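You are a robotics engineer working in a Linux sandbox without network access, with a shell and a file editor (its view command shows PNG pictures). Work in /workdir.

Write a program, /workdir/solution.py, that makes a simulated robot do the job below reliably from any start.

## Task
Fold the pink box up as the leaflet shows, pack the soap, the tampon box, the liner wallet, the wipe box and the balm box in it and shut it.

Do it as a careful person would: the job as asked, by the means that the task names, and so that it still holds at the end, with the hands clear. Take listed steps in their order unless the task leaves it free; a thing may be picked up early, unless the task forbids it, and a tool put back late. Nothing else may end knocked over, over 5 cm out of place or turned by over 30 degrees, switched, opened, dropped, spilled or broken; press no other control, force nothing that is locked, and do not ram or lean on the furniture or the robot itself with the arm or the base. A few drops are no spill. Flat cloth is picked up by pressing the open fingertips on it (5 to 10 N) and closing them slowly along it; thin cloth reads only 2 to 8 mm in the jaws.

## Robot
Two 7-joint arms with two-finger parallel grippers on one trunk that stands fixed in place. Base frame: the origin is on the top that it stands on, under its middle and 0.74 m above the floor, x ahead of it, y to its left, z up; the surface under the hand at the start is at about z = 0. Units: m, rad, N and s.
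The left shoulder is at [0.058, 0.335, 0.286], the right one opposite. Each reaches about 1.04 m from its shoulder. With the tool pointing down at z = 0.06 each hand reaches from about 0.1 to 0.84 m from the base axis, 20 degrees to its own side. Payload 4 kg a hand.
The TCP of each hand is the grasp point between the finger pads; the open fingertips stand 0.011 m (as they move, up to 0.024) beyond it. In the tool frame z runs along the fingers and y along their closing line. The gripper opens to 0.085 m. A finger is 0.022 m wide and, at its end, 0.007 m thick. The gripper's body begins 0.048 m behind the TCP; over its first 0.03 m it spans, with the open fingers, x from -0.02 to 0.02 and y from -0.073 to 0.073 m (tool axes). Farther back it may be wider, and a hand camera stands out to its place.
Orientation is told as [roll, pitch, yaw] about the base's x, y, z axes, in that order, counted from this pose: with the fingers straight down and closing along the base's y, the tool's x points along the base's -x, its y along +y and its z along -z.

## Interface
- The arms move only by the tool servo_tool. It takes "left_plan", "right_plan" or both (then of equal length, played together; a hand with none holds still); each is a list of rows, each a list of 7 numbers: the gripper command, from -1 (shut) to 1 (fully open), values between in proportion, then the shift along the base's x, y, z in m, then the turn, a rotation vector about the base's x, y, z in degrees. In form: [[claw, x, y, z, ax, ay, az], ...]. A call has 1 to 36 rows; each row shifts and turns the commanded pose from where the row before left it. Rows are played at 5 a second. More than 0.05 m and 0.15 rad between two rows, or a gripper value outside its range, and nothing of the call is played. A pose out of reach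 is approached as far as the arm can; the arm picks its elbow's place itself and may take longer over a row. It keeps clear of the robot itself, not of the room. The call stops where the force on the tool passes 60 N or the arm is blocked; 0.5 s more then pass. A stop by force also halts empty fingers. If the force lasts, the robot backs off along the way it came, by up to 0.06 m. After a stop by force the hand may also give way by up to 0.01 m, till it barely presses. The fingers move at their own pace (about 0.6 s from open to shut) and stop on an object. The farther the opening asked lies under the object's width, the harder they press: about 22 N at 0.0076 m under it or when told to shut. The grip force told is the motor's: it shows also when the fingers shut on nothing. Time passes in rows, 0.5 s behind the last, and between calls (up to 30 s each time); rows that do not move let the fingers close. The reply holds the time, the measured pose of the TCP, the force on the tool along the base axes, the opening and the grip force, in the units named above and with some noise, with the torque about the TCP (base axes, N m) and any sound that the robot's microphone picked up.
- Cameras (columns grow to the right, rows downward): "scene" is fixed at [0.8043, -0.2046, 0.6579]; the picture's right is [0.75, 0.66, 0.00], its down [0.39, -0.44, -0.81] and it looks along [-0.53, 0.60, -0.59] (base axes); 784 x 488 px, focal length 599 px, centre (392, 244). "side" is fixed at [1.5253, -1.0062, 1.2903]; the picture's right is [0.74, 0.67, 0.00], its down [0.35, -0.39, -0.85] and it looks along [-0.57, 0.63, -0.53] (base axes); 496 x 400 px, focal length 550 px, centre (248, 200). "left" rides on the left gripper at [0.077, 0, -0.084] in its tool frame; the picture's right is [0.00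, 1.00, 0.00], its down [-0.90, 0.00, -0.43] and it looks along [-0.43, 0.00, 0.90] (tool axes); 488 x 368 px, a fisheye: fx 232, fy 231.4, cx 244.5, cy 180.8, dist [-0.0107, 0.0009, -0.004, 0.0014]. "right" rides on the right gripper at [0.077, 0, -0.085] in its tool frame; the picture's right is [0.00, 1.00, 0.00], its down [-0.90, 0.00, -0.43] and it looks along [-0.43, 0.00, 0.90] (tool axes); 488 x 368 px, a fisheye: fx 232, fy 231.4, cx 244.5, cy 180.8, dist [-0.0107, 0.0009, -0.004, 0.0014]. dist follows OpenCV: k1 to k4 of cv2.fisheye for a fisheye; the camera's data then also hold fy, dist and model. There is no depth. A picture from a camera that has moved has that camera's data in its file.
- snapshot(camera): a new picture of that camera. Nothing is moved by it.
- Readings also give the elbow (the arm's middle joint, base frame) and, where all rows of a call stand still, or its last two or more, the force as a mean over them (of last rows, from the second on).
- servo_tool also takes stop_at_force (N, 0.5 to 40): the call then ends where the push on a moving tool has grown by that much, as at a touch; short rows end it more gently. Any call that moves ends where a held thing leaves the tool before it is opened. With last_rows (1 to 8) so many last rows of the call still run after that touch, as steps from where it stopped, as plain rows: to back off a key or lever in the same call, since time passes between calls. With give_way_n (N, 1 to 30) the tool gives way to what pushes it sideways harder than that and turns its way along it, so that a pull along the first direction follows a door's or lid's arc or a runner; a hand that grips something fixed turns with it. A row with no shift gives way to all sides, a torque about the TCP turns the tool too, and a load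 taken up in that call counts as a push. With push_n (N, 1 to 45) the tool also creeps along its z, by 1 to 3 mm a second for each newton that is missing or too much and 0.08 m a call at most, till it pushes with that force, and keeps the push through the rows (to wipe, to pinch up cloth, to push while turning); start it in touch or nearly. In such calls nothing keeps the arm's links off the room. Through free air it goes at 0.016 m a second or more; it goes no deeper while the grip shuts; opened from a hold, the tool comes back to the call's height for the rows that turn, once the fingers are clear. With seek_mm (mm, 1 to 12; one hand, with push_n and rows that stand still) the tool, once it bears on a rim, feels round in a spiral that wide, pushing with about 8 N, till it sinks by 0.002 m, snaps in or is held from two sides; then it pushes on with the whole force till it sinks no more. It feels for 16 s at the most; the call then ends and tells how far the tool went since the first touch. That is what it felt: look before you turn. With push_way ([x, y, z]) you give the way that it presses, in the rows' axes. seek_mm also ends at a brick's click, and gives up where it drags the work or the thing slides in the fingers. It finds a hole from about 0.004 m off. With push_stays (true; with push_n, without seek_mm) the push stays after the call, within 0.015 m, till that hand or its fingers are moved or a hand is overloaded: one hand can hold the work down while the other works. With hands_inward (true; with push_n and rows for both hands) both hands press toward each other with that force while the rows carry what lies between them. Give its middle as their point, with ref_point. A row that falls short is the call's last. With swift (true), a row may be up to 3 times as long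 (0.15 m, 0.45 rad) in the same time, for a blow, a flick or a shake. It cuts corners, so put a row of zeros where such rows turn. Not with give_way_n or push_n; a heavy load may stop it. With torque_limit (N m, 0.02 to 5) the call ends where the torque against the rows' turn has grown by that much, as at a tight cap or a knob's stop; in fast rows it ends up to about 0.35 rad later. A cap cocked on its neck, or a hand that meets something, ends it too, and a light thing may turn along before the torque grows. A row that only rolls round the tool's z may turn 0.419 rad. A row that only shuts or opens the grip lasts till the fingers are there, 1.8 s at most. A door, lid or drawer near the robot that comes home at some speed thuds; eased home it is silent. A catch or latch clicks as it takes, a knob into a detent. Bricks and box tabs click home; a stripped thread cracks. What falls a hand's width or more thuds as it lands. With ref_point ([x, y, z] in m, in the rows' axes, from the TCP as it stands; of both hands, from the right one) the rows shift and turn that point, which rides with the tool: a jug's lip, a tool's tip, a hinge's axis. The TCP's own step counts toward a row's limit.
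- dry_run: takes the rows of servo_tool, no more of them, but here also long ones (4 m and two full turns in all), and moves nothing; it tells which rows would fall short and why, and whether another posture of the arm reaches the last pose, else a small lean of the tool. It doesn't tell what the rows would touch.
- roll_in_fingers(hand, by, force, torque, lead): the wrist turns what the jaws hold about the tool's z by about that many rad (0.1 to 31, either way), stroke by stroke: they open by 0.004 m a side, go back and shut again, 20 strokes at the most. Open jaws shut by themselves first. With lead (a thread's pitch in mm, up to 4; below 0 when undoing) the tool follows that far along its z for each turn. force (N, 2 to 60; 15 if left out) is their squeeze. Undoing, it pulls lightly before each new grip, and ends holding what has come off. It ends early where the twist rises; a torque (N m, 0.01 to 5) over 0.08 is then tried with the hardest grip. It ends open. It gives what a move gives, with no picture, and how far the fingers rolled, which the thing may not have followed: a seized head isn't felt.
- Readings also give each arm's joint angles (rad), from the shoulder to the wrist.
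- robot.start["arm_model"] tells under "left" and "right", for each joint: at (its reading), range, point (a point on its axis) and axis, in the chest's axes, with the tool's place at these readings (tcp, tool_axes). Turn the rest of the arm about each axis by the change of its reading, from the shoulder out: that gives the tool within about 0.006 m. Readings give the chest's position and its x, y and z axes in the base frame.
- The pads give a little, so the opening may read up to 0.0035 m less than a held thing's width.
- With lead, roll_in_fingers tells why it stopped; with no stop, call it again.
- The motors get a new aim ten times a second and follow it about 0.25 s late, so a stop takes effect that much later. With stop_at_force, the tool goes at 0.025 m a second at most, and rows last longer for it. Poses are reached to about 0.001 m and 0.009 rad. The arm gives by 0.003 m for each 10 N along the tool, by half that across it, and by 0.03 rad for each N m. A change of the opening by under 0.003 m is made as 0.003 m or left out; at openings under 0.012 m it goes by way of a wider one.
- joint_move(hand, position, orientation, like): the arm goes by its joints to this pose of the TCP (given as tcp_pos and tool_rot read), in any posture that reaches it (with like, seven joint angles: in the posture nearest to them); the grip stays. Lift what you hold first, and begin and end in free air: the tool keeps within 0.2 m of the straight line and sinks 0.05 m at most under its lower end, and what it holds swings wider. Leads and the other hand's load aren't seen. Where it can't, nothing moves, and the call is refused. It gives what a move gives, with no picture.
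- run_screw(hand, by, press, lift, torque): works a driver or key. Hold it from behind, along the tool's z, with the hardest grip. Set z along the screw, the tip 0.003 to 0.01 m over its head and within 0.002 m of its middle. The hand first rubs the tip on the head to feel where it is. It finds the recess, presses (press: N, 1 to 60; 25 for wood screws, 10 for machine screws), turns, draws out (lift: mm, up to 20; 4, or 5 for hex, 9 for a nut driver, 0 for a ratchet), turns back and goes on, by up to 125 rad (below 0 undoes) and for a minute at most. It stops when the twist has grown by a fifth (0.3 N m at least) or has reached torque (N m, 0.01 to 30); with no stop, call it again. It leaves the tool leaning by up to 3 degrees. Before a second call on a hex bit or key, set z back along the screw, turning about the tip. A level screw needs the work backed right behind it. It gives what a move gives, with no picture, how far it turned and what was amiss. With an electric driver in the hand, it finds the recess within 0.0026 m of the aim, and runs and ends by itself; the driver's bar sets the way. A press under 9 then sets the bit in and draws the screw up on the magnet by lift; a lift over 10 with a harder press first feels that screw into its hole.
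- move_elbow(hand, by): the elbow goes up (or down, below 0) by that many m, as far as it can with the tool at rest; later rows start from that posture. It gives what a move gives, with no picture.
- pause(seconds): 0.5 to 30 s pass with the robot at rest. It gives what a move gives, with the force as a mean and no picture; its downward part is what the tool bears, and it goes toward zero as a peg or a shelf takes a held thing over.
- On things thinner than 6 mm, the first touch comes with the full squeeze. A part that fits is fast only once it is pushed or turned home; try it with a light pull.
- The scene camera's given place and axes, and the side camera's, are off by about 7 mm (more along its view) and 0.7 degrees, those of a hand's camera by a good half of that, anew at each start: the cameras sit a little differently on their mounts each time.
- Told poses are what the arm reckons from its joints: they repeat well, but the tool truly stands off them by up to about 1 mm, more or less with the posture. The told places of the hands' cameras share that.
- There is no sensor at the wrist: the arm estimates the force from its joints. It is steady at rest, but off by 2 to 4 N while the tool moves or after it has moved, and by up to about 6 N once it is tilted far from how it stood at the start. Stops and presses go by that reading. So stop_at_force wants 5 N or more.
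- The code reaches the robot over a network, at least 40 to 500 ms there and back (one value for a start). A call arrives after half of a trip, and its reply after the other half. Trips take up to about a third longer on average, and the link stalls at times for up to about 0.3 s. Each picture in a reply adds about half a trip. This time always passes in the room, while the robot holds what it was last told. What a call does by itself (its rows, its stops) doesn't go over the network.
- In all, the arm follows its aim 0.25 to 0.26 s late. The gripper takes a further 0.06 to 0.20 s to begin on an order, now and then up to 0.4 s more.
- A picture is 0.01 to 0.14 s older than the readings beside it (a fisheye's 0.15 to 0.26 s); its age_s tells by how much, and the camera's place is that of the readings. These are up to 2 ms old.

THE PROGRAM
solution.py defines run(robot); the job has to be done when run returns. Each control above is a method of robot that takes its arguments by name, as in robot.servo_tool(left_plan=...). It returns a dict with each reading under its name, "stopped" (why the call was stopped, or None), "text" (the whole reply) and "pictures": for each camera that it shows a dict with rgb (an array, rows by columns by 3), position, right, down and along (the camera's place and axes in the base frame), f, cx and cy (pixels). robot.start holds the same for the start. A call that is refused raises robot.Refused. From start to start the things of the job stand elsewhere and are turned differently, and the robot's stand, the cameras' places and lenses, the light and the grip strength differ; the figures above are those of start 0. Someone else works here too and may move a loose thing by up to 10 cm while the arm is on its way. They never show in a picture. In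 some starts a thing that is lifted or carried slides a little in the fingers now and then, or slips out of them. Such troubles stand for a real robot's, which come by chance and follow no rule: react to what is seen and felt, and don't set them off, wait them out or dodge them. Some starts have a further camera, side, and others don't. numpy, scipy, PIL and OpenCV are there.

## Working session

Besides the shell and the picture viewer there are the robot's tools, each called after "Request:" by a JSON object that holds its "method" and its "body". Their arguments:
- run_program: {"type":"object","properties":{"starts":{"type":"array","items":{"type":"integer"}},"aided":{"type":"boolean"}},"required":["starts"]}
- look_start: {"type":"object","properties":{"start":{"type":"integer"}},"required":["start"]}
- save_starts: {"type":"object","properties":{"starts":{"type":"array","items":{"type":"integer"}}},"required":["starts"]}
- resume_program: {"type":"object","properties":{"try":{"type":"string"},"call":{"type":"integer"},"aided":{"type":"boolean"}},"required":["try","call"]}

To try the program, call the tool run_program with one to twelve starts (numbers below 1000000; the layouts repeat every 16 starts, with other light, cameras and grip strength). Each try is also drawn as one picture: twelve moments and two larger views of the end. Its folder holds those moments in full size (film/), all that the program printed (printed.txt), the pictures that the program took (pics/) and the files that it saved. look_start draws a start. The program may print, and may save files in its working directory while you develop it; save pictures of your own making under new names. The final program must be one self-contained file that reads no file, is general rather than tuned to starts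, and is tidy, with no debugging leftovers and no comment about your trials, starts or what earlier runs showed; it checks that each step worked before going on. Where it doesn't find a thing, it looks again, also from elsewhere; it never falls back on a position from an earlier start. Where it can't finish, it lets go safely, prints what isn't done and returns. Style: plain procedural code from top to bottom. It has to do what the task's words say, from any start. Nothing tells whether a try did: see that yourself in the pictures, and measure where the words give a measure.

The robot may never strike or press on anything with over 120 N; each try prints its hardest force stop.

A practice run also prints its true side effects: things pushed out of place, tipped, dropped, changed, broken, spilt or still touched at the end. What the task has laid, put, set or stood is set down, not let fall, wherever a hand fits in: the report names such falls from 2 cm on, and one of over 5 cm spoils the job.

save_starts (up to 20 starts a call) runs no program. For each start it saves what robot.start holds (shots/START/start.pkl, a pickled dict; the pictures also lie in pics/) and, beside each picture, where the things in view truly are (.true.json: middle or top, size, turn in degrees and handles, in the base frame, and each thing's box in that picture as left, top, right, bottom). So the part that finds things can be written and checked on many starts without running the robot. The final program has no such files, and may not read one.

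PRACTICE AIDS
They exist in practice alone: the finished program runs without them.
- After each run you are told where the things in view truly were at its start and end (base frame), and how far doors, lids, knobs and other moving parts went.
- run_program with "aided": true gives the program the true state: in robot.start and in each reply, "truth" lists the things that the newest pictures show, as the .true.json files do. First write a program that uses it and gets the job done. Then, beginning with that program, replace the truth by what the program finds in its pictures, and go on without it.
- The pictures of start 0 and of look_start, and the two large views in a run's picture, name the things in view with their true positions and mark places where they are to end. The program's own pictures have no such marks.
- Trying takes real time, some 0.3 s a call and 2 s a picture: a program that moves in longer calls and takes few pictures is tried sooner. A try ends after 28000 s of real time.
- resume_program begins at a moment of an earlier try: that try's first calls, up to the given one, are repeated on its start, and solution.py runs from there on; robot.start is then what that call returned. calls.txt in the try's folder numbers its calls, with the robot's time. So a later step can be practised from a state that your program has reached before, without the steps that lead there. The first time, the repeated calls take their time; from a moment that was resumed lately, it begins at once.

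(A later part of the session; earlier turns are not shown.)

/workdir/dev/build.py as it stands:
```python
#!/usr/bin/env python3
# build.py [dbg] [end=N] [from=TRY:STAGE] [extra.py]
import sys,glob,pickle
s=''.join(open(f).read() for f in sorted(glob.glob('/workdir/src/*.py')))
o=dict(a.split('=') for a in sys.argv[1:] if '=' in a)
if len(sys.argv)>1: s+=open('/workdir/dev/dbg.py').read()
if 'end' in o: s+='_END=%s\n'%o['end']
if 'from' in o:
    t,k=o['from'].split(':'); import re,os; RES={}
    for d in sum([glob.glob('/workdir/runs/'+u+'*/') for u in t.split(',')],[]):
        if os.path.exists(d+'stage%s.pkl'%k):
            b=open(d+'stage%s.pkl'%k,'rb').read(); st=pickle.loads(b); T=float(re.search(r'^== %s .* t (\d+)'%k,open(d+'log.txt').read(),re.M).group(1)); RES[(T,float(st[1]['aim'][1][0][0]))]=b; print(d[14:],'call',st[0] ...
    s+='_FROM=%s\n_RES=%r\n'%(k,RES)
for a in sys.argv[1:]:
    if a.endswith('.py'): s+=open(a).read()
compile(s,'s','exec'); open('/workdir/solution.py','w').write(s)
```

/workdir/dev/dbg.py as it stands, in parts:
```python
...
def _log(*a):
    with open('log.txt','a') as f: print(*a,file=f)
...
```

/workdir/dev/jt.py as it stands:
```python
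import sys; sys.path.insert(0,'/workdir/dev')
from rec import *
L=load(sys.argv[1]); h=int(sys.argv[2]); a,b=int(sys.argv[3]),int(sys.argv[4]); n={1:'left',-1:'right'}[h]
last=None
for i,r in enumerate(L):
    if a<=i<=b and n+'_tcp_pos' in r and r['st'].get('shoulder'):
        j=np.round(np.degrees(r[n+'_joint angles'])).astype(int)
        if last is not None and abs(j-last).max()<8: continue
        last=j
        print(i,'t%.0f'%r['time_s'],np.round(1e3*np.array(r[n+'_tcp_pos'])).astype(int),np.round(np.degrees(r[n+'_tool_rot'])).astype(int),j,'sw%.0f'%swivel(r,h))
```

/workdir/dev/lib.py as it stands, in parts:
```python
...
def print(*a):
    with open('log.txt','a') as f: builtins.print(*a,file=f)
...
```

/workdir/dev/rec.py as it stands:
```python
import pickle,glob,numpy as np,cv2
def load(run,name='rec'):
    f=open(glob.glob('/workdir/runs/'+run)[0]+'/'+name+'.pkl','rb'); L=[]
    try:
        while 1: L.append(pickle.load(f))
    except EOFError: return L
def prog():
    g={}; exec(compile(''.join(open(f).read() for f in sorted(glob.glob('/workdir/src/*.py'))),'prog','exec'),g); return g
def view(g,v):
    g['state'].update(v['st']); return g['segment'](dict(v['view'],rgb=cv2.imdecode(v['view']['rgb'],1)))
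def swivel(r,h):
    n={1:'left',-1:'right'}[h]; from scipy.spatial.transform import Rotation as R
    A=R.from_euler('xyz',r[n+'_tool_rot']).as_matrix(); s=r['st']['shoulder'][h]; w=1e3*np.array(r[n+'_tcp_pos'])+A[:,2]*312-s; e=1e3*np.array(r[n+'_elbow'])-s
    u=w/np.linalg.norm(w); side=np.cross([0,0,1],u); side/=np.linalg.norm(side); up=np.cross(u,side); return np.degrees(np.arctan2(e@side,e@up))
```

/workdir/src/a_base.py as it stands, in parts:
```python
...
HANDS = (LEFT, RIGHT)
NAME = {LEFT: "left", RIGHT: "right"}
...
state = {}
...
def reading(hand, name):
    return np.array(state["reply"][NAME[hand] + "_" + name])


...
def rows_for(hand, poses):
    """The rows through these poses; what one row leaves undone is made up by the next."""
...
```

```bash
cd /workdir && cat dev/dbg.py | head -80; sed -n 56,68p runs/041_start309/log.txt | cut -c1-200
```

```text
# ======== debug wrapper (dev only)
import pickle as _pk, sys as _sys, time as _time, traceback as _tb
_D={'T':{},'seen':[],'n':0,'last':{}}
def _log(*a):
    with open('log.txt','a') as f: print(*a,file=f)
_AB={'left side':('LS',('side',-1)),'right side':('RS',('side',1)),'left front ear':('LFE',('front ear',-1)),'right front ear':('RFE',('front ear',1)),'left back ear':('LBE',('back ear',-1)),'right back ear':('RBE',('back ear',1)),'front wall':('FW','front wall'),'wall top':('WT','wall top'),'inner wall':('IW','inner wall'),'back wall':('BW','back wall'),'lid':('LID','lid'),'left lid wing':('LW',('wing',-1)),'right lid wing':('RW',('wing',1)),'lid flap':('FL','flap')}
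_SH={k:a for a,k in _AB.values()}
def _truebox():
    b=_D['T']['pink box']; c=np.array(b['centre'])*1000; yaw=b['yaw']; ex=toward(yaw); ey=toward(yaw+90); num=0; den=1e4
    for n in _D['seen']:
        t=_D['T'][n]
        for k in ('centre','pivot'):
            if n[9:] in ['front wall','wall top','inner wall','back wall','lid','lid flap']: d=np.array(t[k][:2])*1000-c[:2]; num+=-(d@ex)*(d@ey); den+=(d@ey)**2
            if n[9:] in ['left side','right side']: d=np.array(t[k][:2])*1000-c[:2]; num+=(d@ex)*(d@ey); den+=(d@ex)**2
    return c,yaw+np.degrees(num/den),b['tilt']
def _boxs(always=False):
    s=''
    if 'pink box' in _D['seen'] and 'box' in state:
        c,yaw,t=_truebox(); d=to_box(c[:2]); dy=wrap(yaw-state['box']['yaw'])
        if always or max(*abs(d),abs(c[2]-1.5),abs(dy)*2,t)>2.5: s+=' box(%.0f %.0f y%.1f%s)'%(*d,dy,' t%.0f'%t if t>1 else '')
    for n,(a,_) in _AB.items():
        if 'pink box '+n in _D['seen']:
            v=_D['T']['pink box '+n]['now']
            if abs(v-_D['last'].get(a,0))>=2: s+=' %s=%.0f'%(a,v); _D['last'][a]=v
    return s
def _who():
    f=_sys._getframe(1); L=[]
    while f: L.append(f.f_code.co_name); f=f.f_back
    return [n for n in L if n[0] not in '_<' and n not in('play','move','snapshot','picture','servo_tool','pause','locate','find_thing','settle','move_elbow')][0]
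class _Rob:
    def __init__(s,r): s.r=r; s.start=r.start; s.Refused=r.Refused; s._take(r.start)
    def _take(s,r):
        _D['seen']=[]
        for t in r.get('truth') or []: _D['T'][t['name']]=t; _D['seen'].append(t['name'])
        with open('rec.pkl','ab') as f: _pk.dump(dict({k:v for k,v in r.items() if k not in('pictures','text','arm_model')},n=_D['n'],who=_who(),st={k:state.get(k) for k in('aim','pose','box','shoulder')}),f)
        if r.get('heard'): _log('  heard',r['heard'])
        if r.get('stopped'): _log('  STOP',r['stopped'][:110])
        for l in r['text'].split('\n'):
            if 'out of reach' in l: _log('  REACH',l[:20],l[58:170])
        return r
    def snapshot(s,**k): _D['n']+=1; return s._take(s.r.snapshot(**k))
    def move_elbow(s,**k):
        _D['n']+=1; h=k['hand']; e=state['reply'][h+'_elbow']; r=s.r.move_elbow(**k); _log('  elbow',h[0],'+%.0f'%(1e3*(r[h+'_elbow'][2]-e[2]))); return s._take(dict(r,text=''))
    def pause(s,**k): _D['n']+=1; return s._take(s.r.pause(**k))
    def servo_tool(s,**k):
        _D['n']+=1; r=s._take(s.r.servo_tool(**k)); state['reply']=r; t=''
        if 'box' in state:
            for h in HANDS:
                p=1000*reading(h,'tcp_pos'); R=Rotation.from_euler('xyz',reading(h,'tool_rot')).as_matrix()@TOOL_DOWN; p=p+R[:,2]*tip_length(min(85,gap(h))); f=reading(h,'ft_force')
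                if p[2]<70 or np.linalg.norm(f)>8 or r.get('stopped') or 1<gap(h)<12: t+=' %s(%.0f %.0f %.0f|%.0f %.0f %.0f|w%.0f)'%(NAME[h][0].upper(),*to_box(p[:2]),p[2],*turned(f[:2],-frame_yaw()),f[2],gap(h))
        t+=_boxs()
        if t: _log(('[%d|%.0f] %s%s'%(_D['n'],r['time_s'],_who(),t)).replace('-0 ','0 ').replace('-0|','0|'))
        return r
_locate,_find=locate,find_thing
def _keep(view):
    with open('views.pkl','ab') as f: _pk.dump(dict(n=_D['n'],who=_who(),view={k:(cv2.imencode('.png',v)[1] if k=='rgb' else v) for k,v in view.items() if k not in('masks','glare','hidden')},st={k:state.get(k) for k in('box','mount','grey','things')},T=_D['T'],seen=_D['seen']),f)
_snap=snapshot
def snapshot(hand):
    v=_snap(hand); _keep(v); return v
def locate(view,folds):
    ok=_locate(view,folds); b=state['box']
    _log(('  see %s m%.2f (%.0f %.0f %.1f) '%(ok,b['match'],b['x'],b['y'],b['yaw'])+' '.join('%s~%.0f'%(_SH.get(k,k),b[k]) for k in folds)+_boxs(True)).replace('-0 ','0 ')); return ok
def find_thing(views,name,*a,**k):
    t=_find(views,name,*a,**k); s='  %s %s: '%(_who(),name[:4])
    if t:
        s+='(%.0f %.0f %.0f) h%d m%.2f'%(t['x'],t['y'],t['yaw'],t['size'][2],t['match'])
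        if name in _D['T']: u=_D['T'][name]; s+=' err(%.0f %.0f %.0f) z%.0f'%(t['x']-1000*u['centre'][0],t['y']-1000*u['centre'][1],wrap(t['yaw']-u['yaw']-90*(name[0]=='t'),180),1000*u['centre'][2])
    if _who()!='clear_work_area' or t: _log(s.replace('-0 ','0 '))
    return t
def _wrapstep(i,f):
    def _g():
        play(); _log('== %d %s call %d t %.0f cpu %.0f'%(i,f.__name__,_D['n'],state['reply']['time_s'],_time.process_time()))
        _pk.dump((_D['n'],{k:v for k,v in state.items() if k not in('robot','reply')}),open('stage%d.pkl'%i,'wb'))
        if i>=globals().get('_END',99): raise RuntimeError('dev end')
        try: f()
        except Exception as e: _log('FAIL',repr(e) if isinstance(e,RuntimeError) else _tb.format_exc()); raise
        if i==0: _log('  blank m%.2f'%state['box']['match'],_boxs(True),'grip',reading(1,'grip_force'))
        if i==len(_ALL)-1: _log('DONE')
[63|189] sweep_ears LFE=86 LBE=86
  see True m0.99 (386 -1 90.2) LS~85 LFE~81 LBE~80 box(1 0 y0.0)
== 4 fold_front call 65 t 191 cpu 15
[66|195] press L(64 35 5|2 4 26|w0) R(-50 -190 8|0 -1 1|w0)
[67|196] press L(64 35 5|2 5 32|w0) R(-50 -190 8|0 -1 1|w0)
[68|205] roll_front L(64 36 5|2 5 31|w0) R(-50 -35 5|1 2 5|w0) LS=91 RS=91 LFE=91 RFE=91 FW=90 WT=98 IW=56
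[69|206] roll_front L(64 36 5|1 5 31|w0) R(-49 -34 3|-2 3 13|w0)
[70|210] pinch_front L(58 -71 8|-2 1 1|w20) box(0 -5 y-0.5) FW=88 WT=83 IW=82
  REACH right hand out of re  row 6 (row 6: joint 6, 7 at its end (1 is at the shoulder); short by 0.004 m and 0.14 rad)
[71|214] pinch_front L(58 -70 7|-2 1 1|w14) R(-60 -33 69|0 -2 0|w29) LS=88 RS=88 WT=71 IW=102
[72|217] lock_front WT=78
  REACH right hand out of re  row 2 (row 2: joint 6, 7 at its end (1 is at the shoulder); short by 0.022 m and 0.105 rad)
  elbow r +6
```

```bash
cd /workdir; cat dev/kin.py
```

```text
# kinematic mock on synthetic layouts: reach / joint limits / sweeps over things
import sys; sys.path.insert(0,'/workdir/dev')
from rec import *
from collections import Counter
from scipy.spatial.transform import Rotation as Rot
ST=pickle.load(open('/workdir/shots/0/start.pkl','rb'))
def joints(g,h,p):
    tcp,A=g['tcp_of'](p); w=tcp-309.5*A[:,2]-np.array([60,330*h,286]); d=np.linalg.norm(w); u=w/d
    side=np.cross([0,0,1],u); side/=np.linalg.norm(side); up=np.cross(u,side); dd=np.clip(d,110,734.9); a=(421**2-314**2+dd*dd)/(2*dd)
    f=(w-(a*u+np.sqrt(421**2-a*a)*up)); f/=np.linalg.norm(f); j6=np.degrees(np.arccos(f@A[:,2])); n=np.cross(f,A[:,2]); n/=np.linalg.norm(n); n*=np.sign(n@side)
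    ref=np.cross(A[:,2],n); j7=np.degrees(np.arctan2(np.cross(ref,A[:,0])@-A[:,2],ref@A[:,0]))
    nom=p[3]-g['bearing'](w); return d,j6,nom+g['wrap'](j7-nom)
def layout(g,k):
    r=np.random.default_rng(k); u=r.uniform
    while 1:
        box={'name':'box','x':u(215,410),'y':u(130,365),'yaw':u(-30,30)+(90 if u()>.15 else -90)}
        P=np.vstack(g['faces_of'](box))[:,:2]
        if np.linalg.norm(P-(-20,30),axis=1).min()>50: break
    T={}
    for n in g['SIZE']:
        while 1:
            s=1 if n[0] in 'wb' else -1; t=g['level_thing'](n,(u(85,460) if s<0 else u(140,460),np.clip(box['y']+s*u(150,460),-300,690)),u(-180,180)); F=g['footprint'](t)
            q=g['turned'](F-g['place_of'](box),-box['yaw'])
            if ((abs(q[:,0])<170)&(q[:,1]>-185)&(q[:,1]<305)).any(): continue
            if min(np.linalg.norm(g['place_of'](t)-(60,330*h)) for h in(1,-1))<95: continue
            if all(np.linalg.norm(g['place_of'](t)-g['place_of'](o))>85 for o in T.values()): break
        T[n]=t
    return box,T
def one(k,v=0):
    g=prog(); S=g['state']; out=[]
    class R: start=ST; Refused=KeyError
    g['wake_up'](R); box,T=layout(g,k)
    def who():
        f=sys._getframe(2); L=[]
        while f: L.append(f.f_code.co_name); f=f.f_back
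        return '<'.join([n for n in L if n[0]!='<' and n not in('play','one','press','pic')][:2])
    def play(carrying=False):
        q,S['queue']=S['queue'],[]
        for r in q[1::3]+q[-1:]:
            for h,p in zip((1,-1),r):
                d,j6,j7=joints(g,h,p)
                for bad,tag in((d<246,'near'),(d>730,'far'),(j6>116,'j6'),(abs(j7)>173 and j6>25,'j7'),(abs(j7)>187 and j6>25,'J7')):
                    if bad: out.append((who(),h,tag)); v and print(who(),h,tag,p.round(),round(d),round(j6),round(j7))
        return True
    def pic(h): play(); return {}
    db=g['drag_box']
    def drag(h,x,y,yaw):
        b=dict(S['box']); turn=g['wrap'](yaw-b['yaw']-45)+45
        for a in np.linspace(0,1,12):
            c={'name':'box','x':b['x']+a*(x-b['x']),'y':b['y']+a*(y-b['y']),'yaw':b['yaw']+a*turn}; P=np.vstack(g['faces_of'](c)[::2])[:,:2]
            if np.linalg.norm(P-(-20,30),axis=1).min()<45: out.append(('drag',h,'pole'))
            for t in S['things'].values():
                if (abs(g['turned'](P-g['place_of'](t),-t['yaw']))<np.array(t['size'][:2])/2).all(1).any(): out.append(('drag',h,'thing')); v and print('hit',t['name'],a,c)
        db(h,x,y,yaw)
    def lock(l,_l=g['lock_front']): S['heard']='click click'; return _l(l)
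    A=[0,163]
    g.update(play=play,picture=pic,locate=lambda v,f:True,find_thing=lambda v,n,**k:dict(sys._getframe(1).f_locals.get('packed') or S['things'][n],match=1),holds=lambda *a:True,holds_card=lambda *a:True,wait=lambda s:0,press=lambda h,t,f:(g['move'](h,t),play())[1],drag_box=drag,lock_front=lock,lid_rise=A.pop)
    S.update(box=dict(box),things=T); g['move'](1,(340,370,190,-90,0,0,85),(330,-50,250,-90,0,0,85)); play()
    if v:
        _c=g['carry']
        def carry(h,n,gr,t,*a): print(n,np.round(gr),t.round()); return _c(h,n,gr,t,*a)
        g['carry']=carry
    if v: print(np.round([box[c] for c in ('x','y','yaw')]),{n:(round(t['x']),round(t['y']),round(t['yaw'])) for n,t in T.items()})
    try:
        for _,f in g['STEPS'][1:]: f()
    except RuntimeError as e: out.append(('FAIL',0,str(e)))
    return set(out)
if __name__=='__main__':
    np.set_printoptions(suppress=True,linewidth=200); N=int(sys.argv[1])
    if N<0: print(one(-N,1)); sys.exit()
    from multiprocessing import Pool
    with Pool(2) as pl: o=pl.map(one,range(1,N+1),4)
    for key,c in Counter(x for s in o for x in s).most_common(): print(c,key,[i+1 for i,s in enumerate(o) if key in s][:5])
    print('clean',sum(not s for s in o),'of',N)
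```

```bash
cd /workdir
python3 - <<'E'
import sys,glob,pickle; sys.path.insert(0,'dev')
from rec import *
np.set_printoptions(linewidth=200)
for d in sorted(glob.glob('runs/03[79]*')+glob.glob('runs/041*')):
    L=load(d[5:]); o=d[5:]
    I=[i for i,r in enumerate(L) if r['who']=='roll_front']
    if not I: continue
    for i in (I[0]-1,I[0],I[0]+2,I[0]+3):
        r=L[i]; j=np.degrees(r['right_joint angles'])
        o+=' | sw%4.0f j5 %4.0f j6 %4.0f'%(swivel(r,-1),j[4],j[5])
    for n in ('left','right'):
        J=np.degrees([x[n+'_joint angles'] for x in L if n+'_joint angles' in x]); k=abs(J[:,4]).argmax()
        o+=' %s|j5|max %.0f %s'%(n[0],J[k,4],[x for x in L if n+'_joint angles' in x][k]['who'][:9])
    print(o)
E
```

```text
037_start10 | sw -23 j5   27 j6   56 | sw -17 j5   47 j6   31 | sw -27 j5   32 j6   39 | sw -12 j5    8 j6   30 l|j5|max -75 press r|j5|max 69 press_lid
037_start100 | sw   4 j5   -7 j6   52 | sw   3 j5    6 j6   22 | sw  -6 j5   -3 j6   34 | sw   8 j5  -30 j6   34 l|j5|max -59 press r|j5|max 70 press_lid
037_start101 | sw -14 j5   16 j6   54 | sw -10 j5   36 j6   27 | sw -20 j5   21 j6   36 | sw  -7 j5   -3 j6   30 l|j5|max -74 press r|j5|max 73 press_lid
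037_start102 | sw  -8 j5    8 j6   53 | sw  -5 j5   27 j6   25 | sw -15 j5   14 j6   35 | sw  -4 j5  -14 j6   31 l|j5|max -59 press r|j5|max 74 press_lid
037_start103 | sw  -0 j5   -1 j6   53 | sw   1 j5   12 j6   23 | sw  -9 j5    3 j6   34 | sw   2 j5  -26 j6   33 l|j5|max -55 lid_rise r|j5|max 74 press_lid
037_start105 | sw  -2 j5    1 j6   53 | sw  -1 j5   15 j6   24 | sw -11 j5    6 j6   35 | sw   3 j5  -21 j6   32 l|j5|max -53 roll_fron r|j5|max 71 press_lid
037_start107 | sw  -4 j5    3 j6   52 | sw  -2 j5   19 j6   22 | sw -13 j5    9 j6   34 | sw   0 j5  -16 j6   31 l|j5|max -45 lid_rise r|j5|max 71 press_lid
037_start108 | sw -19 j5   21 j6   55 | sw -13 j5   41 j6   28 | sw -24 j5   27 j6   38 | sw  -9 j5    3 j6   30 l|j5|max -50 lid_rise r|j5|max 73 press_lid
037_start110 | sw   5 j5   -7 j6   53 | sw   3 j5    4 j6   22 | sw  -5 j5   -4 j6   34 | sw   9 j5  -30 j6   34 l|j5|max -57 look_at_w r|j5|max 74 press_lid
037_start3 | sw   5 j5   -7 j6   52 | sw   3 j5    5 j6   21 | sw  -6 j5   -4 j6   34 | sw   7 j5  -29 j6   33 l|j5|max -45 lid_rise r|j5|max 71 press_lid
037_start97 | sw -25 j5   29 j6   56 | sw -17 j5   48 j6   30 | sw -28 j5   33 j6   39 | sw -14 j5    8 j6   30 l|j5|max -41 lid_rise r|j5|max 72 press_lid
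039_start111 | sw -25 j5   30 j6   56 | sw -14 j5   45 j6   28 | sw -25 j5   28 j6   37 | sw -10 j5    5 j6   30 l|j5|max -62 pick_up r|j5|max 71 press_lid
039_start208 | sw -16 j5   18 j6   54 | sw -11 j5   38 j6   27 | sw -21 j5   23 j6   36 | sw  -7 j5   -2 j6   30 l|j5|max -41 lid_rise r|j5|max 70 press_lid
039_start209 | sw -24 j5   28 j6   56 | sw -17 j5   47 j6   31 | sw -27 j5   32 j6   39 | sw -12 j5    8 j6   30 l|j5|max -60 roll_fron r|j5|max 75 press_lid
039_start210 | sw   8 j5  -12 j6   52 | sw   5 j5   -0 j6   21 | sw  -3 j5   -8 j6   34 | sw  11 j5  -33 j6   35 l|j5|max -66 press r|j5|max 73 press_lid
039_start211 | sw  -6 j5    6 j6   52 | sw  -4 j5   23 j6   23 | sw -14 j5   11 j6   34 | sw  -2 j5  -17 j6   32 l|j5|max -50 lid_rise r|j5|max 71 press_lid
039_start212 | sw   3 j5   -5 j6   52 | sw   3 j5    8 j6   21 | sw  -7 j5   -1 j6   34 | sw   6 j5  -27 j6   33 l|j5|max -55 press r|j5|max 75 press_lid
039_start213 | sw -20 j5   23 j6   55 | sw -13 j5   41 j6   28 | sw -23 j5   26 j6   38 | sw  -9 j5    1 j6   30 l|j5|max -72 press r|j5|max 72 press_lid
039_start214 | sw  -8 j5    8 j6   53 | sw  -5 j5   26 j6   25 | sw -15 j5   13 j6   35 | sw  -3 j5  -11 j6   30 l|j5|max -55 lid_rise r|j5|max 73 press_lid
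039_start216 | sw -24 j5   27 j6   56 | sw -17 j5   48 j6   30 | sw -27 j5   31 j6   39 | sw -11 j5    7 j6   30 l|j5|max -69 press r|j5|max 72 press_lid
039_start218 | sw  -4 j5    4 j6   53 | sw  -2 j5   19 j6   23 | sw -12 j5    7 j6   34 | sw   1 j5  -18 j6   31 l|j5|max -54 roll_fron r|j5|max 71 press_lid
039_start221 | sw -10 j5   11 j6   53 | sw  -6 j5   29 j6   24 | sw -17 j5   15 j6   35 | sw  -3 j5  -10 j6   30 l|j5|max -72 press r|j5|max 74 press_lid
039_start222 | sw  -2 j5    1 j6   53 | sw  -1 j5   17 j6   23 | sw -11 j5    6 j6   35 | sw   3 j5  -21 j6   32 l|j5|max -55 lid_rise r|j5|max 70 press_lid
041_start304 | sw   4 j5   -6 j6   53 | sw   3 j5    6 j6   23 | sw  -6 j5   -3 j6   34 | sw   8 j5  -29 j6   34 l|j5|max -70 look_at_w r|j5|max -48 put_down
041_start307 | sw -16 j5   19 j6   54 | sw -11 j5   39 j6   27 | sw -22 j5   25 j6   37 | sw  -9 j5   -4 j6   31 l|j5|max -46 roll_fron r|j5|max 39 roll_fron
041_start309 | sw -24 j5   28 j6   56 | sw  39 j5  120 j6  -39 | sw  34 j5  126 j6  -53 | sw 107 j5   92 j6 -117 l|j5|max -63 roll_fron r|j5|max 126 pinch_fro
041_start316 | sw   3 j5   -5 j6   52 | sw   3 j5    7 j6   22 | sw  -6 j5   -2 j6   34 | sw   7 j5  -28 j6   33 l|j5|max -30 press r|j5|max -56 put_down
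```

```bash
cd /workdir && python3 - <<'E'
import sys,glob,pickle; sys.path.insert(0,'dev')
from rec import *
np.set_printoptions(linewidth=200,suppress=True)
for d in ('041_start309','039_start216','037_start97'):
    L=load(d); print(d)
    I=[i for i,r in enumerate(L) if r['who']=='roll_front'][0]
    for r in L[I-3:I+3]:
        print(r['n'],r['who'][:6],'t%.1f'%r['time_s'],*[np.round(np.degrees(r[n+'_joint angles'])).astype(int) for n in('left','right')],'%.0f %.0f'%(swivel(r,1),swivel(r,-1)),np.round(1e3*np.array(r['right_elbow'])))
E
sed -n 66,70p runs/041_start309/calls.txt | cut -c1-200; python3 -c "
import pickle,numpy as np
s=pickle.load(open('/workdir/shots/0/start.pkl','rb'))
for k,v in s['arm_model']['right'].items(): print(k,np.round(v,3).tolist())
print(s['arm_model']['left']['axis'])"
```

```text
041_start309
66 195.4 s servo_tool
67 196.4 s servo_tool
68 204.9 s servo_tool
69 205.8 s servo_tool
70 210.3 s servo_tool
at [0.896, 0.459, 0.023, 1.326, -0.011, 1.358, 2.267]
range [[-3.054, 3.054], [-2.199, 2.199], [-3.054, 3.054], [0.035, 2.531], [-3.054, 3.054], [-2.042, 2.042], [-3.054, 3.054]]
point [[0.06, -0.33, -0.128], [0.064, -0.333, 0.0], [0.127, -0.265, 0.189], [0.181, -0.188, 0.377], [0.306, -0.028, 0.333], [0.373, 0.052, 0.311], [0.373, 0.052, 0.143]]
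axis [[0.0, 0.0, 1.0], [-0.781, 0.624, 0.0], [-0.276, -0.346, -0.897], [-0.768, 0.64, -0.01], [-0.628, -0.749, 0.212], [-0.766, 0.642, 0.0], [0.0, 0.0, 1.0]]Traceback (most recent call last):
  File "<stdin>", line 8, in <module>
KeyError: 'time_s'
Traceback (most recent call last):
  File "<string>", line 4, in <module>
    for k,v in s['arm_model']['right'].items(): print(k,np.round(v,3).tolist())
                                                        ~~~~~~~~^^^^^
numpy._core._exceptions._UFuncOutputCastingError: Cannot cast ufunc 'multiply' output from dtype('float64') to dtype('bool') with casting rule 'same_kind'
```

```bash
cd /workdir && python3 - <<'E'
import sys,glob,pickle; sys.path.insert(0,'dev')
from rec import *
np.set_printoptions(linewidth=200,suppress=True)
for d in ('041_start309','039_start216','037_start97'):
    L=load(d); print(d)
    I=[i for i,r in enumerate(L) if r['who']=='roll_front'][0]
    for r in L[I-4:I+3]:
        if 'time_s' in r: print(r['n'],r['who'][:6],'t%.1f'%r['time_s'],*[np.round(np.degrees(r[n+'_joint angles'])).astype(int) for n in('left','right')],'%.0f %.0f'%(swivel(r,1),swivel(r,-1)),np.round(1e3*np.array(r['right_elbow'])))
s=pickle.load(open('/workdir/shots/0/start.pkl','rb'))
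print({k:v for k,v in s['arm_model']['left'].items() if k not in('range',)})
E
sed -n 28,55p runs/041_start309/log.txt | cut -c1-160
```

```text
041_start309
64 look t190.8 [ 45  16  41 120 -14  49 -85] [  39   30  -11   93    6   58 -141] -12 -7 [ 227. -204.  651.]
66 press t195.4 [ 39  36  10 127 -63  20 -62] [ 14  57 -28  74  28  56 -47] -5 -24 [ 403. -248.  516.]
67 press t196.4 [ 39  36   9 127 -63  20 -62] [ 14  57 -28  74  28  56 -47] -5 -24 [ 403. -248.  516.]
68 roll_f t204.9 [ 39  36   9 127 -63  20 -62] [  77   51   54  113  120  -39 -167] -5 39 [142. -12. 549.]
69 roll_f t205.8 [ 39  36   9 127 -63  20 -62] [  72   52   54  107  124  -49 -169] -5 40 [171. -13. 539.]
70 pinch_ t210.3 [ 46  44  25 104 -40  39 -85] [  69   41   56  112  126  -53 -164] -17 34 [166. -70. 600.]
039_start216
67 look t171.9 [ 47  16  42 120 -14  50 -86] [  40   29  -10   94    6   58 -141] -12 -6 [ 221. -203.  653.]
69 press t176.2 [ 39  36  10 127 -64  20 -60] [ 15  57 -27  73  27  56 -46] -5 -24 [ 401. -244.  516.]
70 press t176.9 [ 39  36   9 127 -65  20 -60] [ 15  57 -27  73  27  56 -46] -5 -24 [ 401. -244.  516.]
71 roll_f t185.3 [ 39  36   9 127 -65  20 -60] [ 26  42 -24 112  48  30 -84] -5 -17 [ 316. -214.  599.]
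72 roll_f t186.1 [ 39  36   9 127 -65  20 -60] [ 18  46 -32 105  40  38 -73] -4 -23 [ 349. -241.  578.]
73 pinch_ t190.5 [ 47  44  27 105 -42  39 -85] [  4  39 -42 109  31  39 -62] -18 -27 [ 320. -318.  617.]
037_start97
70 look t185.1 [ 19  14   8 119  -3  48 -99] [  39   30  -10   93    6   58 -141] -2 -6 [ 223. -204.  653.]
72 press t189.5 [ 22  37 -13 127 -26  10 -98] [ 14  58 -29  74  29  56 -47] 9 -25 [ 404. -248.  514.]
73 press t190.3 [ 23  37 -13 127 -26  10 -98] [ 14  58 -29  74  29  56 -47] 9 -25 [ 404. -248.  514.]
74 roll_f t199.2 [ 22  37 -13 127 -26  10 -98] [ 26  42 -24 112  48  30 -84] 9 -17 [ 317. -214.  598.]
75 roll_f t200.0 [ 22  37 -13 127 -26  10 -98] [ 17  47 -33 105  42  39 -75] 9 -24 [ 353. -245.  576.]
76 pinch_ t204.4 [  31   42    2  104  -16   31 -107] [  3  39 -44 109  33  39 -63] -0 -28 [ 324. -322.  614.]
{'at': [-0.40561, 0.41033, 0.42377, 1.46346, -0.17069, 1.30551, -2.29877], 'point': [[0.06, 0.33, -0.1283], [0.0579, 0.3349, 0.0], [0.1325, 0.3739, 0.193], [0.2141, 0.4026, 0.3848], [0.3523, 0.5484, 0.3289], [0.4204, 0.6246, 0.301], [0.4204, 0.6244, 0.1335]], 'axis': [[0.0, 0.0, -1.0], [-0.3946, 0.9189, 0.0], [0.3665, 0.1574, 0.917], [-0.7062, 0.6888, 0.1641], [0.6415, 0.7205, -0.2633], [-0.7468, 0.6651, 0.0002], [-0.001, -0.0008, -1.0]], 'slides': [False, False, False, False, False, False, False], 'tcp': [0.4202, 0.6242, -0.0085], 'tool_axes': [[-1.0, -0.0005, 0.001], [-0.0005, 1.0, -0.0008], [-0.001, -0.0008, -1.0]]}
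  clear_work_area tamp: (412 -254 90) h26 m0.94 err(2 -3 0) z13
  clear_work_area line: (316 -253 91) h18 m0.92 err(0 -3 1) z9
== 2 fold_sides call 33 t 71 cpu 11
  see True m0.96 (319 281 62.7)  box(1 1 y0.2)
[36|81] press L(24 0 4|0 3 20|w0) R(-174 0 8|0 -1 -1|w0)
[37|82] press L(24 0 4|-2 3 30|w0) R(-174 0 8|0 -1 -1|w0)
[38|89] fold_side box(3 0 y0.1) LS=66
[39|92] look box(3 0 y0.1)
  see True m0.96 (320 282 62.7) LS~64 box(1 0 y0.0)
[41|97] bring_box R(-118 20 15|1 -3 -1|w3) LS=63
[42|101] bring_box R(-118 21 15|1 -2 0|w3)
  see True m0.99 (386 0 90.2) LS~22 box(0 1 y0.1)
[45|110] press L(174 0 8|-1 0 0|w0) R(-24 1 4|-3 3 18|w0)
[46|111] press L(174 0 8|-1 0 0|w0) R(-24 1 4|-5 5 28|w0)
[47|118] fold_side RS=67
  see True m0.99 (386 -1 90.3) RS~65 box(1 1 y0.1)
[50|125] fold_sides L(100 0 23|8 3 11|w0) R(-98 0 23|-8 1 13|w0) LS=139 RS=139 LFE=-4 RFE=-4 LBE=-4 RBE=-4
[52|150] look LS=86 RS=86 LBE=-6
  see True m0.99 (387 -1 90.2) RS~84 LS~84 box(1 2 y0.1)
== 3 fold_ears call 53 t 150 cpu 14
[54|154] press L(141 119 68|-2 1 1|w0) R(-49 1 5|-1 1 21|w0)
[55|155] press L(141 119 69|-1 1 1|w0) R(-49 1 5|-2 2 27|w0)
[56|163] sweep_ears L(84 -71 9|0 -2 1|w0) R(-49 0 5|-2 2 27|w0) RFE=116
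[57|168] sweep_ears RFE=85 RBE=85
  see True m0.99 (387 -1 90.3) RS~85 RFE~81 RBE~91 box(1 2 y0.0)
[60|174] press L(51 1 5|-1 5 21|w0) R(-142 119 68|-1 -1 -1|w0)
[61|175] press L(51 1 5|0 6 26|w0) R(-142 119 68|-1 -1 -1|w0)
[62|183] sweep_ears L(50 0 5|0 6 26|w0) R(-84 -70 9|-1 -3 0|w0) LFE=119
```

```bash
cd /workdir && sed -n 80,120p dev/dbg.py; cat dev/fine.py; grep -n "def snapshot" -A22 src/b_vision.py
```

```text
        if i==len(_ALL)-1: _log('DONE')
    return _g
_ALL=[(t,_wrapstep(i,f)) for i,(t,f) in enumerate(STEPS)]
_run,_wake=run,wake_up
def wake_up(robot):
    if '_RES' not in globals(): return _wake(robot)
    _D['n'],st=_pk.loads(_RES[min(_RES,key=lambda k:abs(k[0]-robot.start['time_s'])+abs(k[1]-1e3*robot.start['left_tcp_pos'][0]))]); state.update(st,robot=robot,reply=robot.start); wait(.5)
def run(robot):
    STEPS[:]=_ALL[globals().get('_FROM',0):]; r=_Rob(robot); _run(r)
    if '_ELBOW' in globals():
        for h in HANDS: r._take(robot.move_elbow(hand=NAME[h],by=0.2))
_move=move
def move(hand,path,other=None,speed=220):
    if _sys._getframe(1).f_code.co_name not in _FINE: return _move(hand,path,other,speed)
    P=np.atleast_2d(np.array(path,float))
    if other is None and speed<=170:
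        for i,p in enumerate(P):
            _move(hand,p,None,speed)
            if i==len(P)-1 or abs(P[i+1]-p).max()>0: play()
    else: _move(hand,path,other,speed); play()
_FINE=('tuck_lid',)
150:def snapshot(hand):
151-    play()
152-    settle()
153-    reply = state["robot"].snapshot(camera=NAME[hand])
154-    return dict(reply["pictures"][NAME[hand]], hand=hand)
155-
156-
157-def picture(hand):
158-    return segment(snapshot(hand))
159-
160-
161-def unseen(view, name):
162-    """Where a view cannot tell whether that body is there."""
163-    if name == "box":
164-        covers = np.any([view["masks"][thing] for thing in SIZE], axis=0)
165-    else:
166-        covers = view["glare"]
167-    return view["hidden"] | (cv2.dilate(covers.astype(np.uint8), np.ones((5, 5))) > 0)
168-
169-
170-def draw(view, faces, zoom=1):
171-    """The silhouette of the faces, and their outlines in pixels (None if turned away)."""
172-    pixels = np.split(project(view, np.vstack(faces)), np.cumsum([len(f) for f in faces])[:-1])
```

Request:
{"method": "save_starts", "body": {"starts": [410,426,442,458,474,490,506,522,413,415,405,401,429,431,421,417,404,411,414,408]}}

```text
shots/410: start.pkl, pics/000_scene.true.json, pics/000_right.true.json, pics/000_left.true.json, pics/000_side.true.json
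shots/426: start.pkl, pics/000_scene.true.json, pics/000_right.true.json, pics/000_left.true.json, pics/000_side.true.json
shots/442: start.pkl, pics/000_scene.true.json, pics/000_right.true.json, pics/000_left.true.json, pics/000_side.true.json
shots/458: start.pkl, pics/000_scene.true.json, pics/000_right.true.json, pics/000_left.true.json, pics/000_side.true.json
shots/474: start.pkl, pics/000_scene.true.json, pics/000_right.true.json, pics/000_left.true.json, pics/000_side.true.json
shots/490: start.pkl, pics/000_scene.true.json, pics/000_right.true.json, pics/000_left.true.json, pics/000_side.true.json
shots/506: start.pkl, pics/000_scene.true.json, pics/000_right.true.json, pics/000_left.true.json, pics/000_side.true.json
shots/522: start.pkl, pics/000_scene.true.json, pics/000_right.true.json, pics/000_left.true.json, pics/000_side.true.json
shots/413: start.pkl, pics/000_scene.true.json, pics/000_right.true.json, pics/000_left.true.json, pics/000_side.true.json
shots/415: start.pkl, pics/000_scene.true.json, pics/000_right.true.json, pics/000_left.true.json, pics/000_side.true.json
shots/405: start.pkl, pics/000_scene.true.json, pics/000_right.true.json, pics/000_left.true.json, pics/000_side.true.json
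shots/401: start.pkl, pics/000_scene.true.json, pics/000_right.true.json, pics/000_left.true.json, pics/000_side.true.json
shots/429: start.pkl, pics/000_scene.true.json, pics/000_right.true.json, pics/000_left.true.json, pics/000_side.true.json
shots/431: start.pkl, pics/000_scene.true.json, pics/000_right.true.json, pics/000_left.true.json, pics/000_side.true.json
shots/421: start.pkl, pics/000_scene.true.json, pics/000_right.true.json, pics/000_left.true.json, pics/000_side.true.json
shots/417: start.pkl, pics/000_scene.true.json, pics/000_right.true.json, pics/000_left.true.json, pics/000_side.true.json
shots/404: start.pkl, pics/000_scene.true.json, pics/000_right.true.json, pics/000_left.true.json, pics/000_side.true.json
shots/411: start.pkl, pics/000_scene.true.json, pics/000_right.true.json, pics/000_left.true.json, pics/000_side.true.json
shots/414: start.pkl, pics/000_scene.true.json, pics/000_right.true.json, pics/000_left.true.json, pics/000_side.true.json
shots/408: start.pkl, pics/000_scene.true.json, pics/000_right.true.json, pics/000_left.true.json, pics/000_side.true.json
```

```bash
cd /workdir && cat > dev/sp.py <<'E'
import glob,pickle,numpy as np,sys
np.set_printoptions(linewidth=200,suppress=True)
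R=[]
for d in glob.glob('/workdir/shots/*/start.pkl'):
    s=pickle.load(open(d,'rb')); k=int(d.split('/')[-2])
    R.append(np.r_[k,k%16,1e3*np.array(s['left_tcp_pos']),np.degrees(s['left_tool_rot']),np.degrees(s['left_joint angles']),1e3*np.array(s['right_tcp_pos']),np.degrees(s['right_tool_rot']),np.degrees(s['right_joint angles'])])
R=np.round(R).astype(int); print(len(R)); print(R.min(0)[2:]); print(R.max(0)[2:]); m=np.median(R,0)
for r in R[np.lexsort((R[:,0],R[:,1]))]:
    if abs(r-m)[8:15].max()>45 or abs(r-m)[21:].max()>20 or r[1]==10: print(r[:2],r[2:5],r[8:15],r[15:18],r[21:])
E
python3 dev/sp.py
cat > /tmp/x1.py <<'E'

def _J(tag):
    _log(tag,*[np.round(np.degrees(reading(h,'joint angles'))).astype(int) for h in HANDS])
_play=play
def play(carrying=False):
    if _sys._getframe(1).f_code.co_name!='roll_front': return _play(carrying)
    q=state['queue']; aim=dict(state['aim'])
    plans={NAME[h]+'_plan':rows_for(h,[row[i] for row in q[:36]]) for i,h in enumerate(HANDS)}; state['aim']=aim
    _log('DRY',state['robot'].r.dry_run(**plans)['text'][:600])
    for k in range(0,len(q),_CH):
        state['queue']=q[k:k+_CH]; _play(); _J('  J%d'%k)
        if _CH>20: _log(state['reply']['text'][:500])
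    raise RuntimeError('x')
_CH=3
E
python3 dev/build.py dbg from=041_start309:4 /tmp/x1.py
```

```text
56
[ 168  330  232    0    0    0  -65    3  -95   75  -32   66 -161  369  -98  234    0    0    0    8   17  -33   55   -5   69  127]
[558 781 342   0   0   0  57  36  81 104  34  92 144 536  87 334   0   0   0  52  38   9  90  20  87 141]
[17  1] [407 597 342] [ -20   18   25   80   -7   84 -135] [452  87 295] [ 46  38  -1  55   1  87 133]
[2 2] [411 630 280] [ -30   22   16   84   -6   74 -134] [452  87 293] [ 51  38   9  55  -5  87 136]
[10 10] [522 382 282] [  34   34   70   84  -32   84 -144] [376 -14 308] [ 42  19  -3  83   1  78 134]
[26 10] [488 393 329] [  16   18   35   83  -10   82 -161] [377 -14 257] [ 43  21  -2  89   1  69 134]
[410  10] [534 424 317] [  22   31   58   75  -26   87 -147] [376 -22 263] [ 41  21  -5  90   2  70 134]
[426  10] [419 347 341] [-59  34 -95  92  34  92 144] [376 -17 275] [ 42  20  -3  87   1  72 134]
[442  10] [467 418 239] [  23   23   50   98  -19   67 -148] [376 -17 270] [ 42  21  -4  88   1  71 134]
[458  10] [432 330 259] [  57   26   81  104  -27   73 -148] [375 -19 316] [ 41  19  -4  82   1  79 134]
[474  10] [558 483 235] [   8   36   45   77  -25   76 -143] [375 -36 319] [ 40  17  -3  84   1  79 136]
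[490  10] [538 443 250] [  21   36   61   83  -32   79 -139] [535 -98 235] [  8  37 -33  74  20  75 139]
[506  10] [475 407 314] [  36   26   72   88  -25   84 -143] [455 -63 259] [ 20  27 -22  83  10  72 137]
[522  10] [519 497 259] [   6   30   42   82  -20   76 -142] [536 -92 256] [ 10  36 -30  71  18  78 141]
[27 11] [431 587 303] [ -21   20   21   83   -8   78 -138] [452  86 284] [ 49  38   4  57  -3  86 135]
[12 12] [168 663 332] [ -65    6    8   96   -1   79 -107] [376  22 260] [ 47  25  -1  84   0  72 132]
[28 12] [210 781 289] [ -61   24   17   80   -7   77 -102] [371  64 266] [ 52  28   1  77   0  75 129]
[431  15] [466 576 232] [ -14   27   27   87  -13   68 -137] [452  81 292] [ 48  37   4  56  -3  87 135]
041_start309/ call 65; 
```

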